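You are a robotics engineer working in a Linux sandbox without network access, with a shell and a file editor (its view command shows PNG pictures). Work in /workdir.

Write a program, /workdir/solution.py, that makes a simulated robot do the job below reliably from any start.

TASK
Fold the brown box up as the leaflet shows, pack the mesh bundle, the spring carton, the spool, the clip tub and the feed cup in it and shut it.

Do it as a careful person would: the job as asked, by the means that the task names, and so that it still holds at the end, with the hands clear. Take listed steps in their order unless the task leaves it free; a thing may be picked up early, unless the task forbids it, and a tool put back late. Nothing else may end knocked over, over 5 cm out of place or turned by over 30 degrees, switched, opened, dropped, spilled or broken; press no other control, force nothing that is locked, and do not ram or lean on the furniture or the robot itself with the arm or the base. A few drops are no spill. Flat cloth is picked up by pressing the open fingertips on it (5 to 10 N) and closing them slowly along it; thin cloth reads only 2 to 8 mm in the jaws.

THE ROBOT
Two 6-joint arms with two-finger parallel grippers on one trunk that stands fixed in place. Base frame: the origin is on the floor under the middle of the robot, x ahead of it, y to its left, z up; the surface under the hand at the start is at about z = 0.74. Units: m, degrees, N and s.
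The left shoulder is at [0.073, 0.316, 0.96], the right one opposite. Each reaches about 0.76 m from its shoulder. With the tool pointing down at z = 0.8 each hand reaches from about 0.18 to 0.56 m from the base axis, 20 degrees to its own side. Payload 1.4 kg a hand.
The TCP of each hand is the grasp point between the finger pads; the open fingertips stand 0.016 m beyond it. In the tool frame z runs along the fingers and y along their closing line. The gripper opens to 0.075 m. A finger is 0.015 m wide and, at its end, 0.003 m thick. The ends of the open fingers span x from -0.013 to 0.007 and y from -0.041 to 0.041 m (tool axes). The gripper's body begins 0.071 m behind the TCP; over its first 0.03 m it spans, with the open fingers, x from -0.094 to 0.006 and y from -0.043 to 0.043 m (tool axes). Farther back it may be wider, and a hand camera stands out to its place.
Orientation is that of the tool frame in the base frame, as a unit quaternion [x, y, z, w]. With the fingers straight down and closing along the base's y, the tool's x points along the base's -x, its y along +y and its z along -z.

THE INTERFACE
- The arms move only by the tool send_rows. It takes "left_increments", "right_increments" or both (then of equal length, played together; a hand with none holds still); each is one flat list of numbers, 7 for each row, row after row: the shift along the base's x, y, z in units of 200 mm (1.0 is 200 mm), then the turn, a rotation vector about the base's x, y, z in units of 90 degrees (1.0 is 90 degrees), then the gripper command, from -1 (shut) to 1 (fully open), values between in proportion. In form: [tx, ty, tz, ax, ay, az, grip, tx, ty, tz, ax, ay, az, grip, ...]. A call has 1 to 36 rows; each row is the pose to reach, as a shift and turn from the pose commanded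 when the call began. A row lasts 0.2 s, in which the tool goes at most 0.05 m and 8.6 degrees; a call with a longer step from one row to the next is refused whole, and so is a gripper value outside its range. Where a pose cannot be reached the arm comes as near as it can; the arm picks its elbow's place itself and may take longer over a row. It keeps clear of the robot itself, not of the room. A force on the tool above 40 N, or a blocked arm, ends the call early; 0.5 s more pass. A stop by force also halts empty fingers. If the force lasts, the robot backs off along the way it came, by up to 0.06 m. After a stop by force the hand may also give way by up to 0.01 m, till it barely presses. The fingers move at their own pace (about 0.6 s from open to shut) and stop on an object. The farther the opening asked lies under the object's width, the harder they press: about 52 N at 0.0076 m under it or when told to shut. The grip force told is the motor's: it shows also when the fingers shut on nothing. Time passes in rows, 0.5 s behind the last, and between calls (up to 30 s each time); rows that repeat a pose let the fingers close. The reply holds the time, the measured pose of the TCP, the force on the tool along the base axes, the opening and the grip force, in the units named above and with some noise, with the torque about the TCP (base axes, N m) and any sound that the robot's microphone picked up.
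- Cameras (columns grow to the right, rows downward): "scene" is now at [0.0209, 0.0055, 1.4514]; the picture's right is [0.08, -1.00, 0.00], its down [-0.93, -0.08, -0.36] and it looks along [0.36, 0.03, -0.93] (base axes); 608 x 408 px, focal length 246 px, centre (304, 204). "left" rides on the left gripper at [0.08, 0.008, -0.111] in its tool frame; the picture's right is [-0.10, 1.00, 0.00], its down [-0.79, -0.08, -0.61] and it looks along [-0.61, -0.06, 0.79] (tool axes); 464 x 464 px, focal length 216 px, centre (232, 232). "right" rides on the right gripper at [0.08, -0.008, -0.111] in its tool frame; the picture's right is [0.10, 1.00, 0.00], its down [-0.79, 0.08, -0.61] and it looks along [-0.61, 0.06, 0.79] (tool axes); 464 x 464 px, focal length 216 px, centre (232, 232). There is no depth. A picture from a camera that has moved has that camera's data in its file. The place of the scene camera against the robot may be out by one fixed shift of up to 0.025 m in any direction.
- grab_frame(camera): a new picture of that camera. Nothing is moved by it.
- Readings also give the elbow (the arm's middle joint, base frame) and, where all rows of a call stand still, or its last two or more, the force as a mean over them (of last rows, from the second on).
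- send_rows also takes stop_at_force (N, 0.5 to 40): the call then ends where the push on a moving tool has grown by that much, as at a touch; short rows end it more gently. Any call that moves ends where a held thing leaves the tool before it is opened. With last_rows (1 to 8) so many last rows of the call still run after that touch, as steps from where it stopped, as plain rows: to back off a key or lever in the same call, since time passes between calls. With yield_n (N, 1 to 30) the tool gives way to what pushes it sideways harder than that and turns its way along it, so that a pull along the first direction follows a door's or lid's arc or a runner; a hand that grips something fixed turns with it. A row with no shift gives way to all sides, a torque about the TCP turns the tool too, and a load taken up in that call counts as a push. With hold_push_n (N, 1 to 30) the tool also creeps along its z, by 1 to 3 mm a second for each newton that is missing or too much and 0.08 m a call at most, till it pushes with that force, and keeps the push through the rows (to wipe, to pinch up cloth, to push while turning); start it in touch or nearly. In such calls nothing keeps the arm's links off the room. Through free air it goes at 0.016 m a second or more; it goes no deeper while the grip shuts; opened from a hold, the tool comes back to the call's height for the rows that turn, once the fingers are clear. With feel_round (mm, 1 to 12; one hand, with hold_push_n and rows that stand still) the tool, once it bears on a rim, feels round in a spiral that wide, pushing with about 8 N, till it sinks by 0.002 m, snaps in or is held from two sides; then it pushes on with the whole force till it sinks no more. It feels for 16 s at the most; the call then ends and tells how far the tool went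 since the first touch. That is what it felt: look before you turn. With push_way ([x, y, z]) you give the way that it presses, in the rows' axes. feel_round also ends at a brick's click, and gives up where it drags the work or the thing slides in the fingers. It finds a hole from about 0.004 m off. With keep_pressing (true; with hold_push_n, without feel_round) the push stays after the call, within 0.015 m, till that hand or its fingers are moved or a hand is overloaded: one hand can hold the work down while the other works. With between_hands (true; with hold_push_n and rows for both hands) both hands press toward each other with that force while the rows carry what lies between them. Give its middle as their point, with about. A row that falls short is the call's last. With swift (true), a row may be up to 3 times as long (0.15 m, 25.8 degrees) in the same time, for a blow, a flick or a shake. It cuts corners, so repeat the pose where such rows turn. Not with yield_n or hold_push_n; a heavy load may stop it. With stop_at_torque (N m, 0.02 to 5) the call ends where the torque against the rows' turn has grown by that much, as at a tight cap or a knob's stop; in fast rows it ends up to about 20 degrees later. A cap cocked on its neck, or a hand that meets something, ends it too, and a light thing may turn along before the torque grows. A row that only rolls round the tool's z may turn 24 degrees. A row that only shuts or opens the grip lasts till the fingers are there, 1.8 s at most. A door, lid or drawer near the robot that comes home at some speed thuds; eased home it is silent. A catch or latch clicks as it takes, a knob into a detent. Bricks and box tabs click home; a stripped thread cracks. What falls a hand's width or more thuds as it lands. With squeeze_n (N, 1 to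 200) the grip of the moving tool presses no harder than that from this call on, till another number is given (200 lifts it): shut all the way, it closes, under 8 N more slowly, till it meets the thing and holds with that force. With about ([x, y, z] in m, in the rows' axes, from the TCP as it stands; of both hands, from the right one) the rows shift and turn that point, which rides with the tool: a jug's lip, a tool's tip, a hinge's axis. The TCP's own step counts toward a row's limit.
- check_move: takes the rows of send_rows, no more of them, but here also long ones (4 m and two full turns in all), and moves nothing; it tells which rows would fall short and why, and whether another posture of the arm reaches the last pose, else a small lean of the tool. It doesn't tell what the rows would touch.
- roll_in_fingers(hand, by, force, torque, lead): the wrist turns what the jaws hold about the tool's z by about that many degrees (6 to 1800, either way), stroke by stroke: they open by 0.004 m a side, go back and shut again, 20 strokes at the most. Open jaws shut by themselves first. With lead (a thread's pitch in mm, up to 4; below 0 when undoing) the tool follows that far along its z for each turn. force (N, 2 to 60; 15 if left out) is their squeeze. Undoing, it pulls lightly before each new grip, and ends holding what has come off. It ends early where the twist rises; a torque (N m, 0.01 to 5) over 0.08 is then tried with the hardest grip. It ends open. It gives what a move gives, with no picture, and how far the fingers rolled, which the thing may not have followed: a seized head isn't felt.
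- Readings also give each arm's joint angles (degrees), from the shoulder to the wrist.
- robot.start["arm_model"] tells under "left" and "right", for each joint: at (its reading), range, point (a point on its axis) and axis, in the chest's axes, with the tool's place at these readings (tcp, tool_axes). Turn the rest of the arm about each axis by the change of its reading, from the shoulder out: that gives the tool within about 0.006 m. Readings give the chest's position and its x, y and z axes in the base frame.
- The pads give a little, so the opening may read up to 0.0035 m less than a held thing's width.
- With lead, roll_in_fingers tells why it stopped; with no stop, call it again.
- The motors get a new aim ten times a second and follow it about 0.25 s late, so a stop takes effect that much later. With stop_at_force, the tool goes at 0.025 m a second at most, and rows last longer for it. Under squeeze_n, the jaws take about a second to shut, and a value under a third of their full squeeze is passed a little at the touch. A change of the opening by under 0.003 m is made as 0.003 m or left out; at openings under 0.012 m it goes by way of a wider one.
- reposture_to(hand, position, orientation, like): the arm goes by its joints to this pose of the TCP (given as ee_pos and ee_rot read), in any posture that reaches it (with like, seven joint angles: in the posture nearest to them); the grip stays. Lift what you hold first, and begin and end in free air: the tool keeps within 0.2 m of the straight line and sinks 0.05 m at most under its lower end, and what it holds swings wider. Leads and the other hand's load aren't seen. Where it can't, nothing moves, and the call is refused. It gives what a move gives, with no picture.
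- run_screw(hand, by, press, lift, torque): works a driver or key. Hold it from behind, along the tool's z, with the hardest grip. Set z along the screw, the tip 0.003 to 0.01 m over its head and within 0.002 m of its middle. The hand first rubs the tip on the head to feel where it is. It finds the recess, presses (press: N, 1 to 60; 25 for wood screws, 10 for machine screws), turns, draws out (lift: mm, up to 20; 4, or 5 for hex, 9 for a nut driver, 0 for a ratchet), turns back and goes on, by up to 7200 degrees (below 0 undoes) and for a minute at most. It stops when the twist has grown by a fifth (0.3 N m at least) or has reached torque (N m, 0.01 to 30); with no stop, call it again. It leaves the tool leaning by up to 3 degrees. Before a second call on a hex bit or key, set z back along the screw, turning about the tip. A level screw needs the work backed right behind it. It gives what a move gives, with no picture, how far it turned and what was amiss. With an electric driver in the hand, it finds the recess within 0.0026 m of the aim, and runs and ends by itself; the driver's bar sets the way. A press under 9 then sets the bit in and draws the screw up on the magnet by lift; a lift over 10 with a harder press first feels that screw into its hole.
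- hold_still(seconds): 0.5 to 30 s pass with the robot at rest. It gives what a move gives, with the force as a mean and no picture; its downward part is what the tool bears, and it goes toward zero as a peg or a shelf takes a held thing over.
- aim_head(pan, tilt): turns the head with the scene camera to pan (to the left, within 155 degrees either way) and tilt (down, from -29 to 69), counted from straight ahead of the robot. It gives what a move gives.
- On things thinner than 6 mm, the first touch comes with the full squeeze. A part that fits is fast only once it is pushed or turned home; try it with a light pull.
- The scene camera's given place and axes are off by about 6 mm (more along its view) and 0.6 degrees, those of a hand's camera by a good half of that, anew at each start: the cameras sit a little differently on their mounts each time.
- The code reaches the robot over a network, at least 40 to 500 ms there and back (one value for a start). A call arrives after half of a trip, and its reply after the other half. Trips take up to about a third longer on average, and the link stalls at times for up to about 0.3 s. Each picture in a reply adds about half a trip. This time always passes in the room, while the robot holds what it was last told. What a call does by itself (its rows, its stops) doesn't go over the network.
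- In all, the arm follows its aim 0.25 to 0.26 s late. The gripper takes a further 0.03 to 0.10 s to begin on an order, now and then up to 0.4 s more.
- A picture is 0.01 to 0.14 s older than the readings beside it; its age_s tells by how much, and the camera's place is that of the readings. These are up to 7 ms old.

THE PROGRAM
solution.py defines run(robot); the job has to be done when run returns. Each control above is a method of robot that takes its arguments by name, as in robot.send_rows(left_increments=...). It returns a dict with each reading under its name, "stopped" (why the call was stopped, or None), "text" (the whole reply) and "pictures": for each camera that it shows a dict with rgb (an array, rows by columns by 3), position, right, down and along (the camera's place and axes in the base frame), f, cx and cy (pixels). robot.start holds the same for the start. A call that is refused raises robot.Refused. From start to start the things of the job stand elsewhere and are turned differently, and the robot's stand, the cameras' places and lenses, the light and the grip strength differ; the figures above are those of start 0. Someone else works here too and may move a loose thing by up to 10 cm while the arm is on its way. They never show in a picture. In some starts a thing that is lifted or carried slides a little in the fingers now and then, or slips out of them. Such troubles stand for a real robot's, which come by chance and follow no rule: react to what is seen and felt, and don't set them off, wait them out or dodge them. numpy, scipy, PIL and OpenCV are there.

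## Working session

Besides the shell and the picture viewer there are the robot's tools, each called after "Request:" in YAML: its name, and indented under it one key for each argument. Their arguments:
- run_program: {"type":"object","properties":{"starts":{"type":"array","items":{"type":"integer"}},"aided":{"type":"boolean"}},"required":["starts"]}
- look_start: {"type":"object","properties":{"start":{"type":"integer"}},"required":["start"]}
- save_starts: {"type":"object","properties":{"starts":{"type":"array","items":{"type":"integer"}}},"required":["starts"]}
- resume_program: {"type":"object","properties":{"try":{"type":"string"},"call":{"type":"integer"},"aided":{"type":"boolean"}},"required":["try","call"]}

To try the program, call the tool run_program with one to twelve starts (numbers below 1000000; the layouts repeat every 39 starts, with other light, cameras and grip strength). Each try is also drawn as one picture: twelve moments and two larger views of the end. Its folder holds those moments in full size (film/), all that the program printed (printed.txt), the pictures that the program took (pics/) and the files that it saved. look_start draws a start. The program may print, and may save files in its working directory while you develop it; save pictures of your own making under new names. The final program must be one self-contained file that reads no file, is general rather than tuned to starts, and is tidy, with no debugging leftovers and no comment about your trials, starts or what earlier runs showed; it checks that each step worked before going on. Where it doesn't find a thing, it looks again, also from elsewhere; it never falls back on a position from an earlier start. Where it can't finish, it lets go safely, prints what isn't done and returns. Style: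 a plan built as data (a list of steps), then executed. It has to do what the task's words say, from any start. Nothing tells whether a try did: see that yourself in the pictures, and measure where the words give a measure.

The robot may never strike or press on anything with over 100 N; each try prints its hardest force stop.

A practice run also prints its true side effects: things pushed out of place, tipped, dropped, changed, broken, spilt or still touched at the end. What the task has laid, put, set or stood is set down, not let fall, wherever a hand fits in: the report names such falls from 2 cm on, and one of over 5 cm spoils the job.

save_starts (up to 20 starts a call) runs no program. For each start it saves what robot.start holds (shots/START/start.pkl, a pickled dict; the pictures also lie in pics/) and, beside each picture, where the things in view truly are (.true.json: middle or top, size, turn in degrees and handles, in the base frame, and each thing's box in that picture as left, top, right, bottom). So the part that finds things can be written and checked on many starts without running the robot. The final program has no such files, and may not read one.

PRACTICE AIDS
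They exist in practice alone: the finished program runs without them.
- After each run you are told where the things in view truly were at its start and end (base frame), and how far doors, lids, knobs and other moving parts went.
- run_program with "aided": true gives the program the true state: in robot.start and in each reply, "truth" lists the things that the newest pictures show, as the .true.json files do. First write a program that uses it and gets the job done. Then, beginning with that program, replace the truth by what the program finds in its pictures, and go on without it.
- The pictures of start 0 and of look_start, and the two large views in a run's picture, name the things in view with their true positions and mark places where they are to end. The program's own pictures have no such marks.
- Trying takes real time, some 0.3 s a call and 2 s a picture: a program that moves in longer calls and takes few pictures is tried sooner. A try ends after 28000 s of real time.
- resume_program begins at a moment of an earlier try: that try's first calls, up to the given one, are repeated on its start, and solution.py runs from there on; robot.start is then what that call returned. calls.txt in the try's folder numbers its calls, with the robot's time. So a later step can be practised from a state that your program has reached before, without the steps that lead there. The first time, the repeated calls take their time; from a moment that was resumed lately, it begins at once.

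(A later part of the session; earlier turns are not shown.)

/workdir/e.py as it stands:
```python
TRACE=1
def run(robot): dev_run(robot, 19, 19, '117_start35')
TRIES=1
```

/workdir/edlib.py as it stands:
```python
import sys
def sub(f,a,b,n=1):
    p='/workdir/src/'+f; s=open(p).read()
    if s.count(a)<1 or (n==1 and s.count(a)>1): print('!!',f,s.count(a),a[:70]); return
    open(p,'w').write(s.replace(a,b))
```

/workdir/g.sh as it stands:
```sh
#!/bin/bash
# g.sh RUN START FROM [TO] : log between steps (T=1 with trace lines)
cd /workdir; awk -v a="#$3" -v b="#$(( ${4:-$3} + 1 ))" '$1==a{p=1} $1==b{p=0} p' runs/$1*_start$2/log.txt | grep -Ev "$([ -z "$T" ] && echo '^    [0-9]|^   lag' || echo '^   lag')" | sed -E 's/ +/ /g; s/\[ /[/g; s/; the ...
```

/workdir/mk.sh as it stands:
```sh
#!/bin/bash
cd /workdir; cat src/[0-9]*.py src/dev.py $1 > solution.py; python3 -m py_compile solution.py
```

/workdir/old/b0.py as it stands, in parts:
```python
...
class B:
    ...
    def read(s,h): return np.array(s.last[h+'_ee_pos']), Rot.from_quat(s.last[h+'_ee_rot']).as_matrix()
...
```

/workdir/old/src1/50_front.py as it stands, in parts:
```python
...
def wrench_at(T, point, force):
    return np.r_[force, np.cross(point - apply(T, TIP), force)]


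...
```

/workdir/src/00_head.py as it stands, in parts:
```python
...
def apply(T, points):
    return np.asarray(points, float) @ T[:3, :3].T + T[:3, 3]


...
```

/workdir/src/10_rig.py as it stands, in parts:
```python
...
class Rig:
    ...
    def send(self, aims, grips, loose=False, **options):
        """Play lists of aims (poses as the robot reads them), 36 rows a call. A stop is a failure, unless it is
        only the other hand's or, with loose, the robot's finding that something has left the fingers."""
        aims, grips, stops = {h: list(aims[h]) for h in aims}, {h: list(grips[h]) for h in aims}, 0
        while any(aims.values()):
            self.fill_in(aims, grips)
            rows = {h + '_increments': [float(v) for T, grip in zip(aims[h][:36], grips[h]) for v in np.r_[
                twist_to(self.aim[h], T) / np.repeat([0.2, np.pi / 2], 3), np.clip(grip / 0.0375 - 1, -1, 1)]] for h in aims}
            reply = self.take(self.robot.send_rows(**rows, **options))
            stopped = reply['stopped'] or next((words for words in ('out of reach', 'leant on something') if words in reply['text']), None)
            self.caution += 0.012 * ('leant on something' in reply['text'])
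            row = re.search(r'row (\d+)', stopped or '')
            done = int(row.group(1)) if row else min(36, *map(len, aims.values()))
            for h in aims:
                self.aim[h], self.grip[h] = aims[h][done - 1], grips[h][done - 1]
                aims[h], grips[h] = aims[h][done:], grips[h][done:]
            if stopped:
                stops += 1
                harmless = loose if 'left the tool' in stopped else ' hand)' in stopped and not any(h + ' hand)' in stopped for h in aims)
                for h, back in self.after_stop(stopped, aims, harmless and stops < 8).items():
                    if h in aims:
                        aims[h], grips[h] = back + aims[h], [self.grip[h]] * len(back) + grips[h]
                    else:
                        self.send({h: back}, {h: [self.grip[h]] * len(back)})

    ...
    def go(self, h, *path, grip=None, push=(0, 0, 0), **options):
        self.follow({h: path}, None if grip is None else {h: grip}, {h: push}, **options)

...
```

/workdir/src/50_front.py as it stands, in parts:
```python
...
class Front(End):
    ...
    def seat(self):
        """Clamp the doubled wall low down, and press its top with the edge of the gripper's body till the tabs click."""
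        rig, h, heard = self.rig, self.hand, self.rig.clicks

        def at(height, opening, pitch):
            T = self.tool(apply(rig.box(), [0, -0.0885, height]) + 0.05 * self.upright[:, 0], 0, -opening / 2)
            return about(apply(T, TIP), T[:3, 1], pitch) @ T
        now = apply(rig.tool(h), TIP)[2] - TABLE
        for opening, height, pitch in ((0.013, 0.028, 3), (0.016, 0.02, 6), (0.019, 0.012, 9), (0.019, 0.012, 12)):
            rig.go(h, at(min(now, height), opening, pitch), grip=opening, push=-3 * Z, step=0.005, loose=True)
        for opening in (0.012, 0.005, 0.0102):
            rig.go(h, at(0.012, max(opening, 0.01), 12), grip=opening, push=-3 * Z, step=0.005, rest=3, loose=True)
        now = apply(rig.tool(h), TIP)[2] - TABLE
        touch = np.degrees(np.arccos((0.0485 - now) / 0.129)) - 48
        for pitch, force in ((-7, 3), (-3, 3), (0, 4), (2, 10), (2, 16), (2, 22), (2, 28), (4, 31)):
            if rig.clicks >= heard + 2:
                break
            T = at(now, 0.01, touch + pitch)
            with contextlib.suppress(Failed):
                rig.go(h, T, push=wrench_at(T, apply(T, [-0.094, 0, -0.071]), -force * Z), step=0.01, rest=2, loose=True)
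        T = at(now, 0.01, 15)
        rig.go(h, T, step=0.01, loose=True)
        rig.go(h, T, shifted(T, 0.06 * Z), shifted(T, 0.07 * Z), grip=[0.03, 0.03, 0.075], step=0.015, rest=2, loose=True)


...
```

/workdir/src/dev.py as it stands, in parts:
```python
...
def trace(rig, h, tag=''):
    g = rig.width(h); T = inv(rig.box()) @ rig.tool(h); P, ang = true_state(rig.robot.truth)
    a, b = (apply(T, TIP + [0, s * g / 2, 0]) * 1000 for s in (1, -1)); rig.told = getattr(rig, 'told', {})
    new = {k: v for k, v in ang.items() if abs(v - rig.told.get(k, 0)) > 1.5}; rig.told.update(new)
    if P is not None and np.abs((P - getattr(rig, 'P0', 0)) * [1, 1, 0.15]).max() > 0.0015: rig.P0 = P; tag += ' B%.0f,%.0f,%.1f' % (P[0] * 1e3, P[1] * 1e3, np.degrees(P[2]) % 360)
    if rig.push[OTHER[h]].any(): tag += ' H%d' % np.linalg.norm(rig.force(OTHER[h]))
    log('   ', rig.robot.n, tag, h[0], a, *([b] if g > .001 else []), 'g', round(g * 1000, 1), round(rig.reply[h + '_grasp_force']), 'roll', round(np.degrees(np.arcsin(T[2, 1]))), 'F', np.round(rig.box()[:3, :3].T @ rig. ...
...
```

```bash
cd /workdir && python3 - <<'E'
exec(open('/workdir/edlib.py').read())
sub('50_front.py', "for opening in (0.012, 0.005, 0.0085):", "for opening in (0.012, 0.005, 0.0102):")
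E
grep -n "0.0855\|(14, 63" src/60_lid.py | cut -c1-80; printf "TRACE=1\ndef run(robot): dev_run(robot, 19, 19, '117_start35')\nTRIES=1\n" > e.py; ./mk.sh e.py
```

```text
64:            return tool_at(apply(rig.box(), [0, -0.0855, height]) + inward, R
80:        for rise, lid, force in ((14, 63, 1.5), (24, 67, 2), (24, 73, 3), (21
```

Request:
resume_program:
  try: "117_start35"
  call: 535
  aided: true

```text
start 35: the program ran to its end; ended at 1126 s after 66 calls; force stops 0; side effects: none; picture: runs/121_start35/film.png
truly, at the start (base frame, m): brown box middle [0.374, 0.038, 0.741], turned 144.0 degrees; mesh bundle middle [0.271, 0.245, 0.75], turned 168.0 degrees; brown box inside top [0.373, 0.036, 0.743], turned 144.0 degrees; spring carton middle [0.276, -0.437, 0.753], turned 65.0 degrees; spool middle [0.503, 0.409, 0.752], turned -55.0 degrees; clip tub middle [0.332, 0.335, 0.754], turned 166.0 degrees; feed cup middle [0.666, -0.367, 0.755], turned -95.0 degrees; brown box right side middle [0.283, 0.105, 0.741], turned to 0.0 degrees (shut 90.0, open 0.0); brown box right front ear middle [0.348, 0.194, 0.741], turned to -0.0 degrees (shut 90.0, open 0.0); brown box right back ear middle [0.219, 0.018, 0.741], turned to 0.0 degrees (shut 90.0, open 0.0); brown box front wall middle [0.438, 0.125, 0.741], turned to -0.0 degrees (shut 90.0, open 0.0); brown box wall top middle [0.452, 0.145, 0.741], turned to -0.0 degrees (shut 90.0, open 0.0); brown box inner wall middle [0.467, 0.165, 0.741], turned to 0.0 degrees (shut 90.0, open 0.0); brown box back wall middle [0.31, -0.049, 0.741], turned to -0.0 degrees (shut 90.0, open 0.0); brown box left lid wing middle [0.331, -0.196, 0.741], turned to 0.0 degrees (shut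 90.0, open 0.0); brown box left side middle [0.465, -0.029, 0.741], turned to 0.0 degrees (shut 90.0, open 0.0)
truly, at the end (base frame, m): brown box middle [0.382, 0.116, 0.742], turned -177.0 degrees; mesh bundle middle [0.406, 0.403, 0.75], turned -178.0 degrees; brown box inside top [0.382, 0.114, 0.743], turned -177.0 degrees; spring carton middle [0.276, -0.437, 0.753], turned 65.0 degrees; spool middle [0.503, 0.409, 0.752], turned -55.0 degrees; clip tub middle [0.31, 0.412, 0.754], turned 155.0 degrees; feed cup middle [0.422, -0.38, 0.755], turned -80.0 degrees; brown box right front ear middle [0.31, 0.2, 0.766], turned to 82.4 degrees (shut 90.0, open 0.0); brown box wall top middle [0.376, 0.229, 0.779], turned to 37.9 degrees (shut 90.0, open 0.0); brown box inner wall middle [0.377, 0.209, 0.789], turned to 72.0 degrees (shut 90.0, open 0.0); brown box front wall middle [0.377, 0.216, 0.759], turned to 52.3 degrees (shut 90.0, open 0.0); brown box lid flap middle [0.396, -0.193, 0.742], turned to 0.5 degrees (shut 90.0, open 0.0); brown box right side middle [0.287, 0.112, 0.763], turned to 82.1 degrees (shut 90.0, open 0.0); brown box left front ear middle [0.447, 0.204, 0.768], turned to 85.9 degrees (shut 90.0, open 0.0); brown box right lid wing middle [0.288, -0.103, 0.742], turned to 0.8 degrees (shut 90.0, open 0.0); brown box lid middle [0.391, -0.095, 0.741], turned to 0.0 degrees (shut 90.0, open 0.0)
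truly, parts that move: brown box right side turns from 90 (shut) to 0 (open) degrees: 0 at the start, 0 to 88.1 on the way, 82.1 at the end; brown box right front ear turns from 90 (shut) to 0 (open) degrees: -0 at the start, -0 to 91.1 on the way, 82.4 at the end; brown box right back ear turns from 90 (shut) to 0 (open) degrees: 0 at the start, -7.4 to 0 on the way, -7.4 at the end; brown box front wall turns from 90 (shut) to 0 (open) degrees: -0 at the start, -0 to 90.7 on the way, 52.3 at the end; brown box wall top turns from 90 (shut) to 0 (open) degrees: -0 at the start, -0 to 69.6 on the way, 37.9 at the end; brown box inner wall turns from 90 (shut) to 0 (open) degrees: 0 at the start, 0 to 125.2 on the way, 72 at the end; brown box back wall turns from 90 (shut) to 0 (open) degrees: -0 at the start, -0 to 0.3 on the way, -0 at the end; brown box left lid wing turns from 90 (shut) to 0 (open) degrees: 0 at the start, 0 to 0.3 on the way, 0.3 at the end
```

```bash
cd /workdir && T=1 ./g.sh $(ls runs | tail -1 | cut -c1-3) 35 19 | tail -17
```

```text
 587 H29 l [51.6 -88.9 21.3] [51.7 -78.4 21.3] g 10.5 4 0 F [4 0 21] WT=68 IW=109 RS=88 LS=88
 588 H29 l [53.3 -89.5 20.7] [53.4 -79 20.8] g 10.5 4 0 F [2 -1 26]
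 589 H29 l [55.7 -90.2 17.9] [55.8 -79.7 17.9] g 10.5 4 0 F [0 1 30]
 ! 590 ['row 4 (left hand): the arm was blocked', [5, 5]] 
 590 l [52.5 -89.2 26.6] [52.6 -78.8 26.6] g 10.4 3 0 F [-5 2 3]
 ! 591 ['row 3 (left hand): LEFT', [0, 1]] 
 592 l [55.6 -89.4 16.2] [55.6 -79.3 16.2] g 10.1 2 0 F [-5 1 1] IW=114 WT=63
 593 B382,116,182.8 l [49.1 -122.8 80.9] [49.2 -48.1 80.2] g 74.7 0 1 F [-1 -2 -2] IW=72 RFE=82 WT=38 FW=52 LS=78 RS=82 LFE=86
 594 l 133 0.95 (390 104 181) e[8 -12 -2.0] FW=48/52 WT=25/38 RBE=0/-7 LS=84/78
 595 r [36.7 84.8 78.8] [-38.2 81.8 78.7] g 75.0 0 0 F [-1 -1 -1]
 PRINT the inner wall over and lock its tabs: the tabs have not caught
 596 l [54.4 -120.8 85 ] [52.4 -46.1 84.1] g 74.7 0 1 F [0 -1 -2]
 598 l [145.5 -300.9 315.2] [146.6 -226.2 314.9] g 74.7 0 0 F [-2 1 1]
 599 r [37.9 86.1 86 ] [-37 83 85.3] g 75.0 0 0 F [1 0 -3]
 601 r [156.6 428.3 316.2] [157.8 503.3 316.3] g 75.0 0 0 F [-1 0 0]
 PRINT Not done: the inner wall over and lock its tabs
#end @601 t1126 pics 1
```

```bash
cd /workdir && T=1 ./g.sh 121 35 19 | tail -27 | head -10; grep -n "heard" runs/11[457]*/log.txt | grep -c click; for d in runs/11[457]*; do awk '/^#19/{p=1} /^#20/{p=0} p' $d/log.txt | grep -E "40 N|blocked|heard|PRINT" | sed -E "s/.*(heard: [a-z, ]*).*(40 N|blocked).*/\1+\2/; s/.*(heard: [a-z, ]*)'.*/\1/; s/.*(40 N|blocked).*/\1/; s/.*PRINT.*/|/" | tr '\n' ' '; echo $d; done
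```

```text
 577 H24 l [49.7 -87.2 14.1] [49.7 -78.9 14.2] g 8.3 35 0 F [0 2 3] WT=57
 578 H24 l [49.3 -88.2 11.6] [49.3 -78.6 11.7] g 9.6 13 0 F [0 0 2] WT=55
 579 H25 l [49.8 -88.2 11.4] [49.8 -77.4 11.4] g 10.8 6 0 F [2 0 3] IW=121
 580 H25 l [49.5 -88.1 11.4] [49.4 -77.4 11.5] g 10.7 4 -1 F [3 0 4]
 ! 581 ['row 3 (left hand): LEFT', [0, 4]] 
 582 H1 r [44.3 45.4 -5.4] [-30.6 44.5 -7 ] g 74.9 0 1 F [2 3 27] WT=57
 583 H26 l [50.6 -88.2 16.5] [50.6 -77.8 16.5] g 10.4 4 0 F [7 0 8]
 ! 584 ['row 5 (left hand): LEFT', [1, 6]] 
 585 H0 r [44.5 45.7 -6.1] [-30.1 44.8 -8 ] g 74.7 0 1 F [3 4 28] IW=119
 586 H29 l [51.5 -88.7 21.7] [51.5 -78.3 21.7] g 10.4 3 0 F [2 0 14]
15
runs/114_start10
heard: click, click runs/114_start17
heard: click, click runs/114_start28
heard: click, click runs/114_start4
heard: click, click runs/115_start10
heard: click, click runs/115_start14
40 N 40 N heard: click, click runs/115_start18
40 N 40 N heard: click, click runs/115_start22
40 N 40 N heard: click, click runs/115_start33
heard: click, click runs/115_start6
heard: click, click runs/117_start0
40 N | blocked runs/117_start13
blocked runs/117_start31
40 N | heard: click, click runs/117_start35
| | heard: click, click runs/117_start6
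40 N | heard: click, click runs/117_start7
```

```bash
cd /workdir && python3 - <<'E'
exec(open('/workdir/edlib.py').read())
sub('50_front.py', "for opening in (0.012, 0.005, 0.0102):", "for opening in (0.012, 0.005, 0.0085):")
sub('50_front.py', """        for pitch, force in ((-7, 3), (-3, 3), (0, 4), (2, 10), (2, 16), (2, 22), (2, 28), (4, 31)):
""", """        for pitch, force, opening, rest in ((-7, 3, .0085, 2), (-3, 3, .0085, 2), (0, 4, .0085, 2), (1, 10, .0085, 2), (1, 16, .0085, 2), (1, 22, .0085, 2), (1, 25, .0085, 2), (1, 27, .0085, 2), (1, 28, .0085, 30), (1, 28, .0085, 30), (1, 28, .0085, 30), (1, 28, .0125, 10), (1, 29, .0125, 10), (1, 30, .0125, 10), (1, 31, .0125, 10)):
""")
sub('50_front.py', "-force * Z), step=0.01, rest=2, loose=True)", "-force * Z), grip=opening, step=0.01, rest=rest, loose=True)")
E
sed -i 's/if abs(v - rig.told.get(k, 0)) > 1.5}/if abs(v - rig.told.get(k, 0)) > (0.4 if k == "wall top" and v > 60 else 1.5)}/' src/dev.py; ./mk.sh e.py
```

```text
(no output)
```

Request:
resume_program:
  try: "117_start35"
  call: 535
  aided: true

```text
start 35: the program ran to its end; ended at 1116 s after 57 calls; force stops 0; side effects: none; picture: runs/122_start35/film.png
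truly, at the start (base frame, m): brown box middle [0.374, 0.038, 0.741], turned 144.0 degrees; mesh bundle middle [0.271, 0.245, 0.75], turned 168.0 degrees; brown box inside top [0.373, 0.036, 0.743], turned 144.0 degrees; spring carton middle [0.276, -0.437, 0.753], turned 65.0 degrees; spool middle [0.503, 0.409, 0.752], turned -55.0 degrees; clip tub middle [0.332, 0.335, 0.754], turned 166.0 degrees; feed cup middle [0.666, -0.367, 0.755], turned -95.0 degrees; brown box right side middle [0.283, 0.105, 0.741], turned to 0.0 degrees (shut 90.0, open 0.0); brown box right front ear middle [0.348, 0.194, 0.741], turned to -0.0 degrees (shut 90.0, open 0.0); brown box right back ear middle [0.219, 0.018, 0.741], turned to 0.0 degrees (shut 90.0, open 0.0); brown box front wall middle [0.438, 0.125, 0.741], turned to -0.0 degrees (shut 90.0, open 0.0); brown box wall top middle [0.452, 0.145, 0.741], turned to -0.0 degrees (shut 90.0, open 0.0); brown box inner wall middle [0.467, 0.165, 0.741], turned to 0.0 degrees (shut 90.0, open 0.0); brown box back wall middle [0.31, -0.049, 0.741], turned to -0.0 degrees (shut 90.0, open 0.0); brown box left lid wing middle [0.331, -0.196, 0.741], turned to 0.0 degrees (shut 90.0, open 0.0); brown box left side middle [0.465, -0.029, 0.741], turned to 0.0 degrees (shut 90.0, open 0.0)
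truly, at the end (base frame, m): brown box middle [0.384, 0.113, 0.741], turned -177.0 degrees; mesh bundle middle [0.406, 0.403, 0.75], turned -178.0 degrees; brown box inside top [0.384, 0.112, 0.743], turned -177.0 degrees; spool middle [0.503, 0.409, 0.752], turned -55.0 degrees; clip tub middle [0.31, 0.412, 0.754], turned 155.0 degrees; brown box wall top middle [0.38, 0.197, 0.785], turned to 77.7 degrees (shut 90.0, open 0.0); brown box right front ear middle [0.315, 0.194, 0.764], turned to 89.5 degrees (shut 90.0, open 0.0); brown box back wall middle [0.389, 0.005, 0.742], turned to 0.2 degrees (shut 90.0, open 0.0); brown box inner wall middle [0.38, 0.193, 0.765], turned to 101.1 degrees (shut 90.0, open 0.0); brown box front wall middle [0.38, 0.2, 0.763], turned to 89.5 degrees (shut 90.0, open 0.0); brown box right back ear middle [0.294, 0.002, 0.763], turned to -7.4 degrees (shut 90.0, open 0.0); brown box right side middle [0.292, 0.109, 0.763], turned to 88.7 degrees (shut 90.0, open 0.0); brown box left back ear middle [0.481, 0.01, 0.763], turned to 0.2 degrees (shut 90.0, open 0.0); brown box lid middle [0.394, -0.098, 0.742], turned to -0.3 degrees (shut 90.0, open 0.0); brown box left side middle [0.476, 0.118, 0.763], turned to 88.7 degrees (shut 90.0, open 0.0); brown box right lid wing middle [0.29, -0.105, 0.742], turned to 0.8 degrees (shut 90.0, open 0.0)
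truly, parts that move: brown box right side turns from 90 (shut) to 0 (open) degrees: 0 at the start, 0 to 88.7 on the way, 88.7 at the end; brown box right front ear turns from 90 (shut) to 0 (open) degrees: -0 at the start, -0 to 90.9 on the way, 89.5 at the end; brown box right back ear turns from 90 (shut) to 0 (open) degrees: 0 at the start, -7.4 to 0 on the way, -7.4 at the end; brown box front wall turns from 90 (shut) to 0 (open) degrees: -0 at the start, -0 to 90.7 on the way, 89.5 at the end; brown box wall top turns from 90 (shut) to 0 (open) degrees: -0 at the start, -0 to 79.5 on the way, 77.7 at the end; brown box inner wall turns from 90 (shut) to 0 (open) degrees: 0 at the start, 0 to 124.7 on the way, 101.1 at the end; brown box back wall turns from 90 (shut) to 0 (open) degrees: -0 at the start, -0 to 0.3 on the way, 0.2 at the end; brown box left lid wing turns from 90 (shut) to 0 (open) degrees: 0 at the start, 0 to 0 on the way, 0 at the end
```

```bash
cd /workdir && T=1 ./g.sh $(ls runs | tail -1 | cut -c1-3) 35 19 | awk '$1>=579 || $2>=579' | head -26
```

```text
#19 the inner wall over and lock its tabs @535 t0
 536 B380,111,184.0 H25 l [50.3 -163.4 18.1] [50.7 -112.9 73.6] g 75.0 0 -48 F [0 1 3]
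 537 H26 l [51.4 -124.5 6.1] [51.5 -74.3 61.8] g 75.0 0 -48 F [2 1 1]
 538 H26 l [54.1 -123.2 8.3] [53.3 -72.8 63.9] g 75.0 0 -48 F [-2 -2 -4]
 539 H24 l [52.7 -122.2 12.4] [52.3 -71.9 68.1] g 75.0 0 -48 F [1 0 -3] FW=27
 540 H24 l [50.1 -120.5 17.9] [49.8 -70.3 73.6] g 75.0 0 -48 F [0 -1 -2] FW=33
 541 H25 l [50.5 -118.6 20 ] [50.7 -69.2 76.4] g 75.0 0 -49 F [1 -1 -2] FW=36
 542 H25 l [50.3 -115.6 23.8] [50.5 -68.2 81.9] g 75.0 0 -51 F [4 0 -1] FW=42
 543 H24 l [49.5 -112.9 25.5] [50.1 -67.7 85.3] g 75.0 0 -53 F [3 0 -1] FW=45
 544 H24 l [49.6 -109.5 27.4] [49.4 -66.4 88.8] g 75.0 0 -55 F [2 -2 0] FW=50
 545 H25 l [48.9 -102 30.9] [48.8 -62.6 94.7] g 75.0 0 -58 F [5 -2 2] FW=63
 546 H25 l [49.2 -96.1 33.4] [49.8 -60 99.2] g 75.0 0 -61 F [2 -3 1] RFE=86 FW=73
 547 H26 l [46.7 -94.2 32.3] [47.8 -59.3 98.7] g 75.0 0 -62 F [4 -2 2] FW=77 RS=80
 548 H24 l [47.1 -90.6 29.6] [48.2 -55.8 96 ] g 75.0 0 -62 F [2 -4 1] RFE=88 FW=85
 549 H25 l [49.8 -88.9 32.7] [50.3 -57.3 93.1] g 68.1 1 -62 F [2 -1 2] FW=88
 550 H26 l [50.5 -87.4 32.9] [50.8 -59 87.4] g 61.4 1 -62 F [2 -1 1]
 551 H25 l [49.5 -89 33.6] [49.7 -64 81.8] g 54.3 1 -63 F [0 -3 0] FW=85
 552 H24 l [49.6 -89.2 34.4] [49.6 -67.3 76.6] g 47.5 1 -63 F [2 0 1]
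 553 H24 l [51.9 -92.7 29.3] [51.8 -67 69.3] g 47.5 1 -57 F [-4 -5 -3] FW=81
 554 H25 l [51.6 -91 30.8] [51.4 -64.2 66.4] g 44.6 1 -53 F [-2 -3 -3] IW=65 FW=84
 555 H25 l [50.6 -90.6 31.5] [50.5 -61 64.9] g 44.6 1 -48 F [-3 -3 -2] IW=68
 556 H24 l [50.2 -89.3 33.2] [50.4 -58.9 61.7] g 41.7 1 -43 F [-3 -2 -3] WT=2 IW=71 FW=88
 557 H26 l [50.2 -89.5 33.2] [50.1 -57 59.3] g 41.7 0 -39 F [0 -3 0] IW=76
 558 H24 l [50.4 -88.6 33.2] [50.4 -57.1 53.9] g 37.7 1 -33 F [0 -3 -1] IW=82
 559 H25 l [49.7 -88.6 33.8] [49.8 -57.8 49.9] g 34.8 1 -28 F [1 -2 -1] WT=4 IW=89 FW=90
 560 H25 l [49.7 -88.5 33.8] [49.6 -56.3 46.9] g 34.8 0 -22 F [3 -2 2] IW=94
```

```bash
cd /workdir && T=1 ./g.sh 122 35 19 | tail -19
```

```text
 576 H24 l [49.6 -88.3 10.2] [49.6 -76.2 10.2] g 12.1 8 0 F [-1 1 2] IW=122 WT=51
 577 H24 l [49.5 -87.4 9.6] [49.5 -78.9 9.6] g 8.5 36 0 F [-4 3 2] WT=57
 578 H25 l [49.5 -87.7 9.6] [49.5 -79 9.6] g 8.7 19 0 F [-1 0 2]
 579 H24 l [50.4 -88 10.5] [50.5 -79.3 10.5] g 8.7 19 0 F [2 1 4] IW=120
 580 H24 l [50.5 -87.9 11 ] [50.5 -79.2 11 ] g 8.7 20 0 F [4 -1 5] WT=59
 581 B382,112,183.2 H24 l [47.5 -89.5 11.6] [47.6 -80.8 11.5] g 8.7 20 0 F [12 -2 7]
 582 H22 l [46 -91.1 12.3] [46.1 -82.3 12.1] g 8.8 20 1 F [14 -3 15] IW=118 WT=61
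 583 H24 l [46.2 -91.5 12 ] [46.4 -82.7 11.9] g 8.8 19 1 F [10 -2 20] IW=116 WT=64
 584 B383,113,182.6 H23 l [46.6 -91.9 11.3] [46.8 -83.1 11.2] g 8.8 21 1 F [11 -2 26] IW=112 WT=68
 585 H23 l [48.2 -92.7 8.5] [48.5 -83.9 8.4] g 8.8 21 1 F [9 -2 28] IW=109 WT=71 LS=88
 586 H23 l [49.2 -93 8.2] [49.5 -84.2 8 ] g 8.8 21 1 F [7 -2 28] WT=73
 587 H25 l [50.3 -93.5 8.1] [50.6 -84.5 7.9] g 9.0 21 1 F [5 0 29] IW=102 WT=78 RS=89
 ! 588 ['heard: click, click'] | None
 588 H24 l [50.3 -93.7 7.9] [50.6 -84.7 7.7] g 9.0 21 1 F [4 -1 29] WT=80
 589 H25 l [45 -91.8 8.2] [45.1 -82.8 8.1] g 9.0 21 0 F [-6 0 -2]
 590 H23 l [50.3 -124 79.5] [50.3 -49.1 78.2] g 74.9 0 1 F [0 -1 -2] WT=78
 591 l 129 0.84 (392 103 180) e[9 -11 -2.4] FW=85/90 RBE=0/-7
 592 r [40 87.7 74.6] [-34.9 84.7 74 ] g 75.0 0 0 F [-5 -4 0]
#end @592 t1116 pics 1
```

```bash
cd /workdir && python3 - <<'E'
exec(open('/workdir/edlib.py').read())
s=open('src/50_front.py').read()
a=s.index("        for pitch, force, opening, rest in"); b=s.index("        T = at(now, 0.01, 15)")
s=s[:a]+'''        for pitch, force in [(-7, 3), (-3, 3), (0, 4)] + [(1, force) for force in (10, 16, 22, 25, 27, 28, 28, 28, 29, 29, 30, 31, 31)]:
            if rig.clicks >= heard + 2:
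                break
            T = at(now, 0.01, touch + pitch)
            with contextlib.suppress(Failed):
                rig.go(h, T, push=wrench_at(T, apply(T, [-0.094, 0, -0.071]), -force * Z), step=0.01, rest=30 if force > 27 else 2, loose=True)
'''+s[b:]
s=s.replace('''with the edge of the gripper's body till the tabs click."""''','''with the edge of the gripper's body till the tabs click.
        The creases give slowly, so the last presses are held for some seconds."""''')
open('src/50_front.py','w').write(s)
sub('10_rig.py', "aims[h], grips[h] = back + aims[h], [self.grip[h]] * len(back) + grips[h]", "aims[h], grips[h] = back + aims[h], [self.grip[h] + 0.003 * (stops > 1)] * len(back) + grips[h]")
E
printf "TRACE=1\ndef run(robot): dev_run(robot)\n" > e.py; ./mk.sh e.py
```

```text
(no output)
```

Request:
run_program:
  starts: [13,7,6,21,36,4]
  aided: true

```text
start 13: the program ran to its end; ended at 2668 s after 1237 calls; force stops 1, the hardest at 40 N; side effects: none; picture: runs/123_start13/film.png
truly, at the start (base frame, m): brown box middle [0.392, 0.117, 0.741], turned 141.0 degrees; mesh bundle middle [0.303, 0.477, 0.75], turned -14.0 degrees; brown box inside top [0.391, 0.116, 0.743], turned 141.0 degrees; spring carton middle [0.464, -0.382, 0.753], turned 179.0 degrees; spool middle [0.524, 0.398, 0.752], turned -22.0 degrees; clip tub middle [0.286, 0.368, 0.754], turned 141.0 degrees; feed cup middle [0.462, -0.137, 0.755], turned 15.0 degrees; brown box lid middle [0.259, -0.047, 0.741], turned to -0.0 degrees (shut 90.0, open 0.0); brown box back wall middle [0.324, 0.033, 0.741], turned to -0.0 degrees (shut 90.0, open 0.0); brown box right lid wing middle [0.177, 0.016, 0.741], turned to 0.0 degrees (shut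 90.0, open 0.0); brown box left lid wing middle [0.338, -0.115, 0.741], turned to 0.0 degrees (shut 90.0, open 0.0); brown box right back ear middle [0.236, 0.104, 0.741], turned to 0.0 degrees (shut 90.0, open 0.0); brown box lid flap middle [0.197, -0.124, 0.741], turned to 0.0 degrees (shut 90.0, open 0.0); brown box left back ear middle [0.412, -0.038, 0.741], turned to 0.0 degrees (shut 90.0, open 0.0); brown box right front ear middle [0.373, 0.274, 0.741], turned to 0.0 degrees (shut 90.0, open 0.0); brown box right side middle [0.304, 0.188, 0.741], turned to 0.0 degrees (shut 90.0, open 0.0)
truly, at the end (base frame, m): brown box middle [0.341, 0.025, 0.741], turned 177.0 degrees; mesh bundle middle [0.299, -0.012, 0.753], turned -2.0 degrees; brown box inside top [0.341, 0.023, 0.743], turned 177.0 degrees; spring carton middle [0.382, -0.018, 0.756], turned 178.0 degrees; spool middle [0.288, 0.06, 0.755], turned -65.0 degrees; clip tub middle [0.394, 0.057, 0.757], turned 110.0 degrees; feed cup middle [0.343, 0.055, 0.758], turned 21.0 degrees; brown box wall top middle [0.345, 0.108, 0.785], turned to 78.6 degrees (shut 90.0, open 0.0); brown box right front ear middle [0.281, 0.111, 0.763], turned to 89.5 degrees (shut 90.0, open 0.0); brown box front wall middle [0.345, 0.112, 0.763], turned to 89.5 degrees (shut 90.0, open 0.0); brown box inner wall middle [0.345, 0.104, 0.765], turned to 100.3 degrees (shut 90.0, open 0.0); brown box lid flap middle [0.345, 0.101, 0.761], turned to 87.1 degrees (shut 90.0, open 0.0); brown box right back ear middle [0.27, -0.054, 0.763], turned to 92.6 degrees (shut 90.0, open 0.0); brown box back wall middle [0.337, -0.062, 0.763], turned to 89.3 degrees (shut 90.0, open 0.0)
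truly, parts that move: brown box lid turns from 90 (shut) to 0 (open) degrees: -0 at the start, -1.4 to 93.1 on the way, 93 at the end; brown box back wall turns from 90 (shut) to 0 (open) degrees: -0 at the start, -0.2 to 89.3 on the way, 89.3 at the end; brown box right lid wing turns from 90 (shut) to 0 (open) degrees: 0 at the start, 0 to 163.8 on the way, 87.5 at the end; brown box left lid wing turns from 90 (shut) to 0 (open) degrees: 0 at the start, 0 to 164.7 on the way, 89.6 at the end; brown box right back ear turns from 90 (shut) to 0 (open) degrees: 0 at the start, -25.2 to 172 on the way, 92.6 at the end; brown box lid flap turns from 90 (shut) to 0 (open) degrees: 0 at the start, 0 to 126 on the way, 87.1 at the end; brown box left back ear turns from 90 (shut) to 0 (open) degrees: 0 at the start, -10.3 to 172 on the way, 93.6 at the end; brown box right front ear turns from 90 (shut) to 0 (open) degrees: 0 at the start, -25.3 to 154.5 on the way, 89.5 at the end

start 7: the program ran to its end; ended at 1825 s after 887 calls; force stops 1, the hardest at 40 N; side effects: none; picture: runs/123_start7/film.png
truly, at the start (base frame, m): brown box middle [0.392, -0.021, 0.741], turned -20.0 degrees; mesh bundle middle [0.294, 0.39, 0.75], turned -126.0 degrees; brown box inside top [0.393, -0.019, 0.743], turned -20.0 degrees; spring carton middle [0.383, -0.302, 0.753], turned -139.0 degrees; spool middle [0.591, 0.452, 0.752], turned -41.0 degrees; clip tub middle [0.619, 0.325, 0.754], turned -68.0 degrees; feed cup middle [0.502, -0.314, 0.755], turned 7.0 degrees; brown box left lid wing middle [0.367, 0.216, 0.741], turned to 0.0 degrees (shut 90.0, open 0.0); brown box left back ear middle [0.322, 0.119, 0.741], turned to 0.0 degrees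 (shut 90.0, open 0.0); brown box lid middle [0.463, 0.178, 0.741], turned to 0.0 degrees (shut 90.0, open 0.0); brown box back wall middle [0.429, 0.081, 0.741], turned to -0.0 degrees (shut 90.0, open 0.0); brown box lid flap middle [0.496, 0.271, 0.741], turned to 0.0 degrees (shut 90.0, open 0.0); brown box left front ear middle [0.249, -0.087, 0.741], turned to -0.0 degrees (shut 90.0, open 0.0); brown box front wall middle [0.356, -0.123, 0.741], turned to -0.0 degrees (shut 90.0, open 0.0); brown box wall top middle [0.347, -0.146, 0.741], turned to -0.0 degrees (shut 90.0, open 0.0); brown box inner wall middle [0.339, -0.169, 0.741], turned to 0.0 degrees (shut 90.0, open 0.0)
truly, at the end (base frame, m): brown box middle [0.397, -0.08, 0.741], turned 0.0 degrees; mesh bundle middle [0.404, 0.384, 0.75], turned -178.0 degrees; brown box inside top [0.397, -0.078, 0.743], turned 0.0 degrees; spring carton middle [0.449, -0.371, 0.753], turned 180.0 degrees; spool middle [0.314, 0.384, 0.752], turned 65.0 degrees; clip tub middle [0.495, 0.387, 0.754], turned -38.0 degrees; feed cup middle [0.367, -0.373, 0.755], turned 7.0 degrees; brown box left front ear middle [0.333, -0.164, 0.764], turned to 89.5 degrees (shut 90.0, open 0.0); brown box lid flap middle [0.396, 0.223, 0.771], turned to 47.4 degrees (shut 90.0, open 0.0); brown box wall top middle [0.398, -0.164, 0.785], turned to 77.2 degrees (shut 90.0, open 0.0); brown box front wall middle [0.398, -0.167, 0.763], turned to 89.5 degrees (shut 90.0, open 0.0); brown box left lid wing middle [0.309, 0.132, 0.769], turned to 88.9 degrees (shut 90.0, open 0.0); brown box inner wall middle [0.398, -0.16, 0.765], turned to 101.6 degrees (shut 90.0, open 0.0); brown box left side middle [0.305, -0.08, 0.763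], turned to 88.4 degrees (shut 90.0, open 0.0); brown box lid middle [0.397, 0.131, 0.752], turned to -3.1 degrees (shut 90.0, open 0.0)
truly, parts that move: brown box left lid wing turns from 90 (shut) to 0 (open) degrees: 0 at the start, 0 to 165.4 on the way, 88.9 at the end; brown box left back ear turns from 90 (shut) to 0 (open) degrees: 0 at the start, -27.9 to 172 on the way, 91.3 at the end; brown box lid turns from 90 (shut) to 0 (open) degrees: 0 at the start, -4.8 to 12.8 on the way, -3.1 at the end; brown box back wall turns from 90 (shut) to 0 (open) degrees: -0 at the start, -0.2 to 11.5 on the way, 6.8 at the end; brown box lid flap turns from 90 (shut) to 0 (open) degrees: 0 at the start, 0 to 118 on the way, 47.4 at the end; brown box left front ear turns from 90 (shut) to 0 (open) degrees: -0 at the start, -27.9 to 153 on the way, 89.5 at the end; brown box front wall turns from 90 (shut) to 0 (open) degrees: -0 at the start, -0.6 to 90.7 on the way, 89.5 at the end; brown box wall top turns from 90 (shut) to 0 (open) degrees: -0 at the start, -0.9 to 79.7 on the way, 77.2 at the end

start 6: the program ran to its end; ended at 1629 s after 818 calls; force stops 2, the hardest at 50 N; side effects: none; picture: runs/123_start6/film.png
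truly, at the start (base frame, m): brown box middle [0.41, -0.126, 0.741], turned 6.0 degrees; mesh bundle middle [0.549, 0.241, 0.75], turned -141.0 degrees; brown box inside top [0.409, -0.124, 0.743], turned 6.0 degrees; spring carton middle [0.318, -0.37, 0.753], turned 62.0 degrees; spool middle [0.388, 0.398, 0.752], turned -174.0 degrees; clip tub middle [0.522, 0.416, 0.754], turned 120.0 degrees; feed cup middle [0.505, -0.459, 0.755], turned 76.0 degrees; brown box left side middle [0.297, -0.138, 0.741], turned to 0.0 degrees (shut 90.0, open 0.0); brown box left front ear middle [0.309, -0.247, 0.741], turned to -0.0 degrees (shut 90.0, open 0.0); brown box left back ear middle [0.286, -0.03, 0.741], turned to 0.0 degrees (shut 90.0, open 0.0); brown box front wall middle [0.421, -0.234, 0.741], turned to -0.0 degrees (shut 90.0, open 0.0); brown box wall top middle [0.423, -0.258, 0.741], turned to -0.0 degrees (shut 90.0, open 0.0); brown box inner wall middle [0.426, -0.283, 0.741], turned to 0.0 degrees (shut 90.0, open 0.0); brown box back wall middle [0.399, -0.018, 0.741], turned to -0.0 degrees (shut 90.0, open 0.0); brown box left lid wing middle [0.285, 0.076, 0.741], turned to 0.0 degrees (shut 90.0, open 0.0); brown box right side middle [0.522, -0.114, 0.741], turned to 0.0 degrees (shut 90.0, open 0.0)
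truly, at the end (base frame, m): brown box middle [0.39, -0.106, 0.741], turned 1.0 degrees; mesh bundle middle [0.334, 0.455, 0.75], turned 179.0 degrees; brown box inside top [0.39, -0.105, 0.743], turned 1.0 degrees; spring carton middle [0.413, -0.39, 0.753], turned -1.0 degrees; spool middle [0.388, 0.398, 0.752], turned -174.0 degrees; clip tub middle [0.522, 0.416, 0.754], turned 120.0 degrees; feed cup middle [0.505, -0.459, 0.755], turned 76.0 degrees; brown box lid flap middle [0.387, 0.153, 0.869], turned to 63.3 degrees (shut 90.0, open 0.0); brown box left lid wing middle [0.299, 0.078, 0.824], turned to 84.6 degrees (shut 90.0, open 0.0); brown box wall top middle [0.39, -0.19, 0.785], turned to 77.3 degrees (shut 90.0, open 0.0); brown box front wall middle [0.39, -0.193, 0.763], turned to 89.5 degrees (shut 90.0, open 0.0); brown box inner wall middle [0.39, -0.186, 0.765], turned to 101.6 degrees (shut 90.0, open 0.0); brown box lid middle [0.388, 0.086, 0.808], turned to -0.6 degrees (shut 90.0, open 0.0); brown box left side middle [0.297, -0.107, 0.763], turned to 88.4 degrees (shut 90.0, open 0.0); brown box right front ear middle [0.455, -0.189, 0.764], turned to 89.5 degrees (shut 90.0, open 0.0); brown box right lid wing middle [0.475, 0.08, 0.824], turned to 90.8 degrees (shut 90.0, open 0.0)
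truly, parts that move: brown box left side turns from 90 (shut) to 0 (open) degrees: 0 at the start, 0 to 145.9 on the way, 88.4 at the end; brown box left front ear turns from 90 (shut) to 0 (open) degrees: -0 at the start, -26.7 to 153.9 on the way, 89.5 at the end; brown box left back ear turns from 90 (shut) to 0 (open) degrees: 0 at the start, -26.6 to 172 on the way, 90.7 at the end; brown box front wall turns from 90 (shut) to 0 (open) degrees: -0 at the start, -0.7 to 90.7 on the way, 89.5 at the end; brown box wall top turns from 90 (shut) to 0 (open) degrees: -0 at the start, -1.3 to 79.7 on the way, 77.3 at the end; brown box inner wall turns from 90 (shut) to 0 (open) degrees: 0 at the start, 0 to 130.5 on the way, 101.6 at the end; brown box back wall turns from 90 (shut) to 0 (open) degrees: -0 at the start, -0.2 to 33.7 on the way, 32.8 at the end; brown box left lid wing turns from 90 (shut) to 0 (open) degrees: 0 at the start, 0 to 159.9 on the way, 84.6 at the end

start 21: the program ran to its end; ended at 1872 s after 973 calls; force stops 1, the hardest at 40 N; side effects: none; picture: runs/123_start21/film.png
truly, at the start (base frame, m): brown box middle [0.387, 0.024, 0.741], turned 147.0 degrees; mesh bundle middle [0.285, 0.366, 0.75], turned -89.0 degrees; brown box inside top [0.386, 0.022, 0.743], turned 147.0 degrees; spring carton middle [0.523, -0.423, 0.753], turned -180.0 degrees; spool middle [0.366, 0.384, 0.752], turned -15.0 degrees; clip tub middle [0.227, 0.247, 0.754], turned -105.0 degrees; feed cup middle [0.509, -0.256, 0.755], turned 46.0 degrees; brown box right front ear middle [0.352, 0.178, 0.741], turned to -0.0 degrees (shut 90.0, open 0.0); brown box inner wall middle [0.473, 0.155, 0.741], turned to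 0.0 degrees (shut 90.0, open 0.0); brown box wall top middle [0.46, 0.135, 0.741], turned to -0.0 degrees (shut 90.0, open 0.0); brown box front wall middle [0.446, 0.114, 0.741], turned to -0.0 degrees (shut 90.0, open 0.0); brown box right side middle [0.292, 0.085, 0.741], turned to 0.0 degrees (shut 90.0, open 0.0); brown box lid flap middle [0.217, -0.236, 0.741], turned to 0.0 degrees (shut 90.0, open 0.0); brown box left front ear middle [0.542, 0.054, 0.741], turned to -0.0 degrees (shut 90.0, open 0.0); brown box left lid wing middle [0.356, -0.212, 0.741], turned to 0.0 degrees (shut 90.0, open 0.0); brown box right back ear middle [0.233, -0.005, 0.741], turned to 0.0 degrees (shut 90.0, open 0.0)
truly, at the end (base frame, m): brown box middle [0.343, 0.011, 0.741], turned -177.0 degrees; mesh bundle middle [0.309, -0.031, 0.753], turned -177.0 degrees; brown box inside top [0.343, 0.009, 0.743], turned -177.0 degrees; spring carton middle [0.384, -0.026, 0.756], turned -177.0 degrees; spool middle [0.283, 0.043, 0.755], turned -25.0 degrees; clip tub middle [0.392, 0.048, 0.757], turned -60.0 degrees; feed cup middle [0.341, 0.044, 0.758], turned 65.0 degrees; brown box wall top middle [0.338, 0.094, 0.785], turned to 77.2 degrees (shut 90.0, open 0.0); brown box right back ear middle [0.281, -0.076, 0.763], turned to 90.0 degrees (shut 90.0, open 0.0); brown box front wall middle [0.338, 0.097, 0.763], turned to 89.5 degrees (shut 90.0, open 0.0); brown box back wall middle [0.349, -0.077, 0.763], turned to 87.4 degrees (shut 90.0, open 0.0); brown box inner wall middle [0.338, 0.09, 0.765], turned to 101.6 degrees (shut 90.0, open 0.0); brown box lid flap middle [0.339, 0.086, 0.761], turned to 84.8 degrees (shut 90.0, open 0.0)
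truly, parts that move: brown box right front ear turns from 90 (shut) to 0 (open) degrees: -0 at the start, -27.9 to 154.9 on the way, 89.6 at the end; brown box inner wall turns from 90 (shut) to 0 (open) degrees: 0 at the start, 0 to 130.4 on the way, 101.6 at the end; brown box wall top turns from 90 (shut) to 0 (open) degrees: -0 at the start, -1.2 to 79.6 on the way, 77.2 at the end; brown box front wall turns from 90 (shut) to 0 (open) degrees: -0 at the start, -0.6 to 91.2 on the way, 89.5 at the end; brown box right side turns from 90 (shut) to 0 (open) degrees: 0 at the start, 0 to 146.8 on the way, 89.6 at the end; brown box lid flap turns from 90 (shut) to 0 (open) degrees: 0 at the start, 0 to 121.8 on the way, 84.8 at the end; brown box left front ear turns from 90 (shut) to 0 (open) degrees: -0 at the start, -10.3 to 163.2 on the way, 89.5 at the end; brown box left lid wing turns from 90 (shut) to 0 (open) degrees: 0 at the start, 0 to 164.7 on the way, 89.1 at the end

start 36: the program ran to its end; ended at 2031 s after 1081 calls; force stops 2, the hardest at 40 N; side effects: none; picture: runs/123_start36/film.png
truly, at the start (base frame, m): brown box middle [0.432, 0.038, 0.741], turned 150.0 degrees; mesh bundle middle [0.665, 0.33, 0.75], turned 37.0 degrees; brown box inside top [0.431, 0.036, 0.743], turned 150.0 degrees; spring carton middle [0.433, -0.476, 0.753], turned -140.0 degrees; spool middle [0.511, 0.265, 0.752], turned -45.0 degrees; clip tub middle [0.417, 0.303, 0.754], turned 107.0 degrees; feed cup middle [0.581, -0.35, 0.755], turned 61.0 degrees; brown box right side middle [0.334, 0.094, 0.741], turned to 0.0 degrees (shut 90.0, open 0.0); brown box right front ear middle [0.389, 0.19, 0.741], turned to -0.0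 degrees (shut 90.0, open 0.0); brown box right lid wing middle [0.235, -0.096, 0.741], turned to 0.0 degrees (shut 90.0, open 0.0); brown box right back ear middle [0.28, 0.001, 0.741], turned to 0.0 degrees (shut 90.0, open 0.0); brown box lid middle [0.326, -0.146, 0.741], turned to 0.0 degrees (shut 90.0, open 0.0); brown box back wall middle [0.378, -0.056, 0.741], turned to -0.0 degrees (shut 90.0, open 0.0); brown box front wall middle [0.486, 0.132, 0.741], turned to -0.0 degrees (shut 90.0, open 0.0); brown box wall top middle [0.498, 0.153, 0.741], turned to -0.0 degrees (shut 90.0, open 0.0); brown box lid flap middle [0.277, -0.231, 0.741], turned to 0.0 degrees (shut 90.0, open 0.0)
truly, at the end (base frame, m): brown box middle [0.336, -0.012, 0.741], turned 178.0 degrees; mesh bundle middle [0.296, -0.05, 0.753], turned -2.0 degrees; brown box inside top [0.336, -0.013, 0.743], turned 178.0 degrees; spring carton middle [0.374, -0.053, 0.756], turned 178.0 degrees; spool middle [0.282, 0.024, 0.755], turned -62.0 degrees; clip tub middle [0.389, 0.021, 0.757], turned 105.0 degrees; feed cup middle [0.338, 0.021, 0.758], turned 178.0 degrees; brown box right back ear middle [0.266, -0.093, 0.763], turned to 90.4 degrees (shut 90.0, open 0.0); brown box back wall middle [0.333, -0.099, 0.763], turned to 87.7 degrees (shut 90.0, open 0.0); brown box wall top middle [0.339, 0.072, 0.785], turned to 76.8 degrees (shut 90.0, open 0.0); brown box right front ear middle [0.274, 0.074, 0.763], turned to 89.6 degrees (shut 90.0, open 0.0); brown box front wall middle [0.339, 0.075, 0.763], turned to 89.5 degrees (shut 90.0, open 0.0); brown box inner wall middle [0.338, 0.068, 0.765], turned to 102.0 degrees (shut 90.0, open 0.0); brown box left back ear middle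 [0.4, -0.097, 0.763], turned to 90.4 degrees (shut 90.0, open 0.0); brown box lid flap middle [0.338, 0.063, 0.761], turned to 85.2 degrees (shut 90.0, open 0.0)
truly, parts that move: brown box right side turns from 90 (shut) to 0 (open) degrees: 0 at the start, 0 to 148.4 on the way, 89.5 at the end; brown box right front ear turns from 90 (shut) to 0 (open) degrees: -0 at the start, -27.4 to 154.9 on the way, 89.6 at the end; brown box right lid wing turns from 90 (shut) to 0 (open) degrees: 0 at the start, 0 to 167.5 on the way, 88.7 at the end; brown box right back ear turns from 90 (shut) to 0 (open) degrees: 0 at the start, -27.6 to 163.4 on the way, 90.4 at the end; brown box lid turns from 90 (shut) to 0 (open) degrees: 0 at the start, -1.5 to 94.7 on the way, 94.6 at the end; brown box back wall turns from 90 (shut) to 0 (open) degrees: -0 at the start, -0.2 to 87.7 on the way, 87.7 at the end; brown box front wall turns from 90 (shut) to 0 (open) degrees: -0 at the start, -0.5 to 90.8 on the way, 89.5 at the end; brown box wall top turns from 90 (shut) to 0 (open) degrees: -0 at the start, -1.3 to 79.5 on the way, 76.8 at the end

start 4: the program ran to its end; ended at 1783 s after 894 calls; force stops 2, the hardest at 40 N; side effects: none; picture: runs/123_start4/film.png
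truly, at the start (base frame, m): brown box middle [0.286, -0.059, 0.741], turned -4.0 degrees; mesh bundle middle [0.301, 0.34, 0.75], turned 115.0 degrees; brown box inside top [0.286, -0.058, 0.743], turned -4.0 degrees; spring carton middle [0.361, -0.518, 0.753], turned 166.0 degrees; spool middle [0.393, 0.386, 0.752], turned -105.0 degrees; clip tub middle [0.451, 0.272, 0.754], turned -94.0 degrees; feed cup middle [0.415, -0.327, 0.755], turned 109.0 degrees; brown box lid middle [0.302, 0.151, 0.741], turned to 0.0 degrees (shut 90.0, open 0.0); brown box right lid wing middle [0.405, 0.146, 0.741], turned to 0.0 degrees (shut 90.0, open 0.0); brown box lid flap middle [0.309, 0.25, 0.741], turned to 0.0 degrees (shut 90.0, open 0.0); brown box back wall middle [0.294, 0.049, 0.741], turned to -0.0 degrees (shut 90.0, open 0.0); brown box left lid wing middle [0.199, 0.162, 0.741], turned to 0.0 degrees (shut 90.0, open 0.0); brown box right back ear middle [0.406, 0.039, 0.741], turned to 0.0 degrees (shut 90.0, open 0.0); brown box front wall middle [0.278, -0.167, 0.741], turned to -0.0 degrees (shut 90.0, open 0.0); brown box wall top middle [0.276, -0.192, 0.741], turned to -0.0 degrees (shut 90.0, open 0.0); brown box right front ear middle [0.39, -0.178, 0.741], turned to -0.0 degrees (shut 90.0, open 0.0)
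truly, at the end (base frame, m): brown box middle [0.398, -0.096, 0.741], turned 2.0 degrees; mesh bundle middle [0.487, 0.367, 0.75], turned -179.0 degrees; brown box inside top [0.398, -0.094, 0.743], turned 2.0 degrees; spring carton middle [0.361, -0.518, 0.753], turned 166.0 degrees; spool middle [0.393, 0.386, 0.752], turned -105.0 degrees; clip tub middle [0.318, 0.36, 0.754], turned -93.0 degrees; feed cup middle [0.42, -0.389, 0.755], turned 112.0 degrees; brown box left front ear middle [0.336, -0.182, 0.764], turned to 89.5 degrees (shut 90.0, open 0.0); brown box wall top middle [0.401, -0.179, 0.785], turned to 77.6 degrees (shut 90.0, open 0.0); brown box lid flap middle [0.385, 0.207, 0.77], turned to 45.9 degrees (shut 90.0, open 0.0); brown box front wall middle [0.401, -0.183, 0.763], turned to 89.5 degrees (shut 90.0, open 0.0); brown box inner wall middle [0.401, -0.176, 0.765], turned to 101.2 degrees (shut 90.0, open 0.0); brown box left lid wing middle [0.301, 0.113, 0.768], turned to 86.3 degrees (shut 90.0, open 0.0); brown box left side middle [0.306, -0.1, 0.763], turned to 88.4 degrees (shut 90.0, open 0.0); brown box lid middle [0.389, 0.115, 0.752], turned to -3.1 degrees (shut 90.0, open 0.0)
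truly, parts that move: brown box lid turns from 90 (shut) to 0 (open) degrees: 0 at the start, -4.8 to 13.1 on the way, -3.1 at the end; brown box right lid wing turns from 90 (shut) to 0 (open) degrees: 0 at the start, 0 to 163.3 on the way, 87.2 at the end; brown box lid flap turns from 90 (shut) to 0 (open) degrees: 0 at the start, 0 to 115.5 on the way, 45.9 at the end; brown box back wall turns from 90 (shut) to 0 (open) degrees: -0 at the start, -0.5 to 11.3 on the way, 6.8 at the end; brown box left lid wing turns from 90 (shut) to 0 (open) degrees: 0 at the start, 0 to 166.3 on the way, 86.3 at the end; brown box right back ear turns from 90 (shut) to 0 (open) degrees: 0 at the start, -18.1 to 172 on the way, 91.9 at the end; brown box front wall turns from 90 (shut) to 0 (open) degrees: -0 at the start, -13.2 to 90.7 on the way, 89.5 at the end; brown box wall top turns from 90 (shut) to 0 (open) degrees: -0 at the start, -1.1 to 80.3 on the way, 77.6 at the end
```

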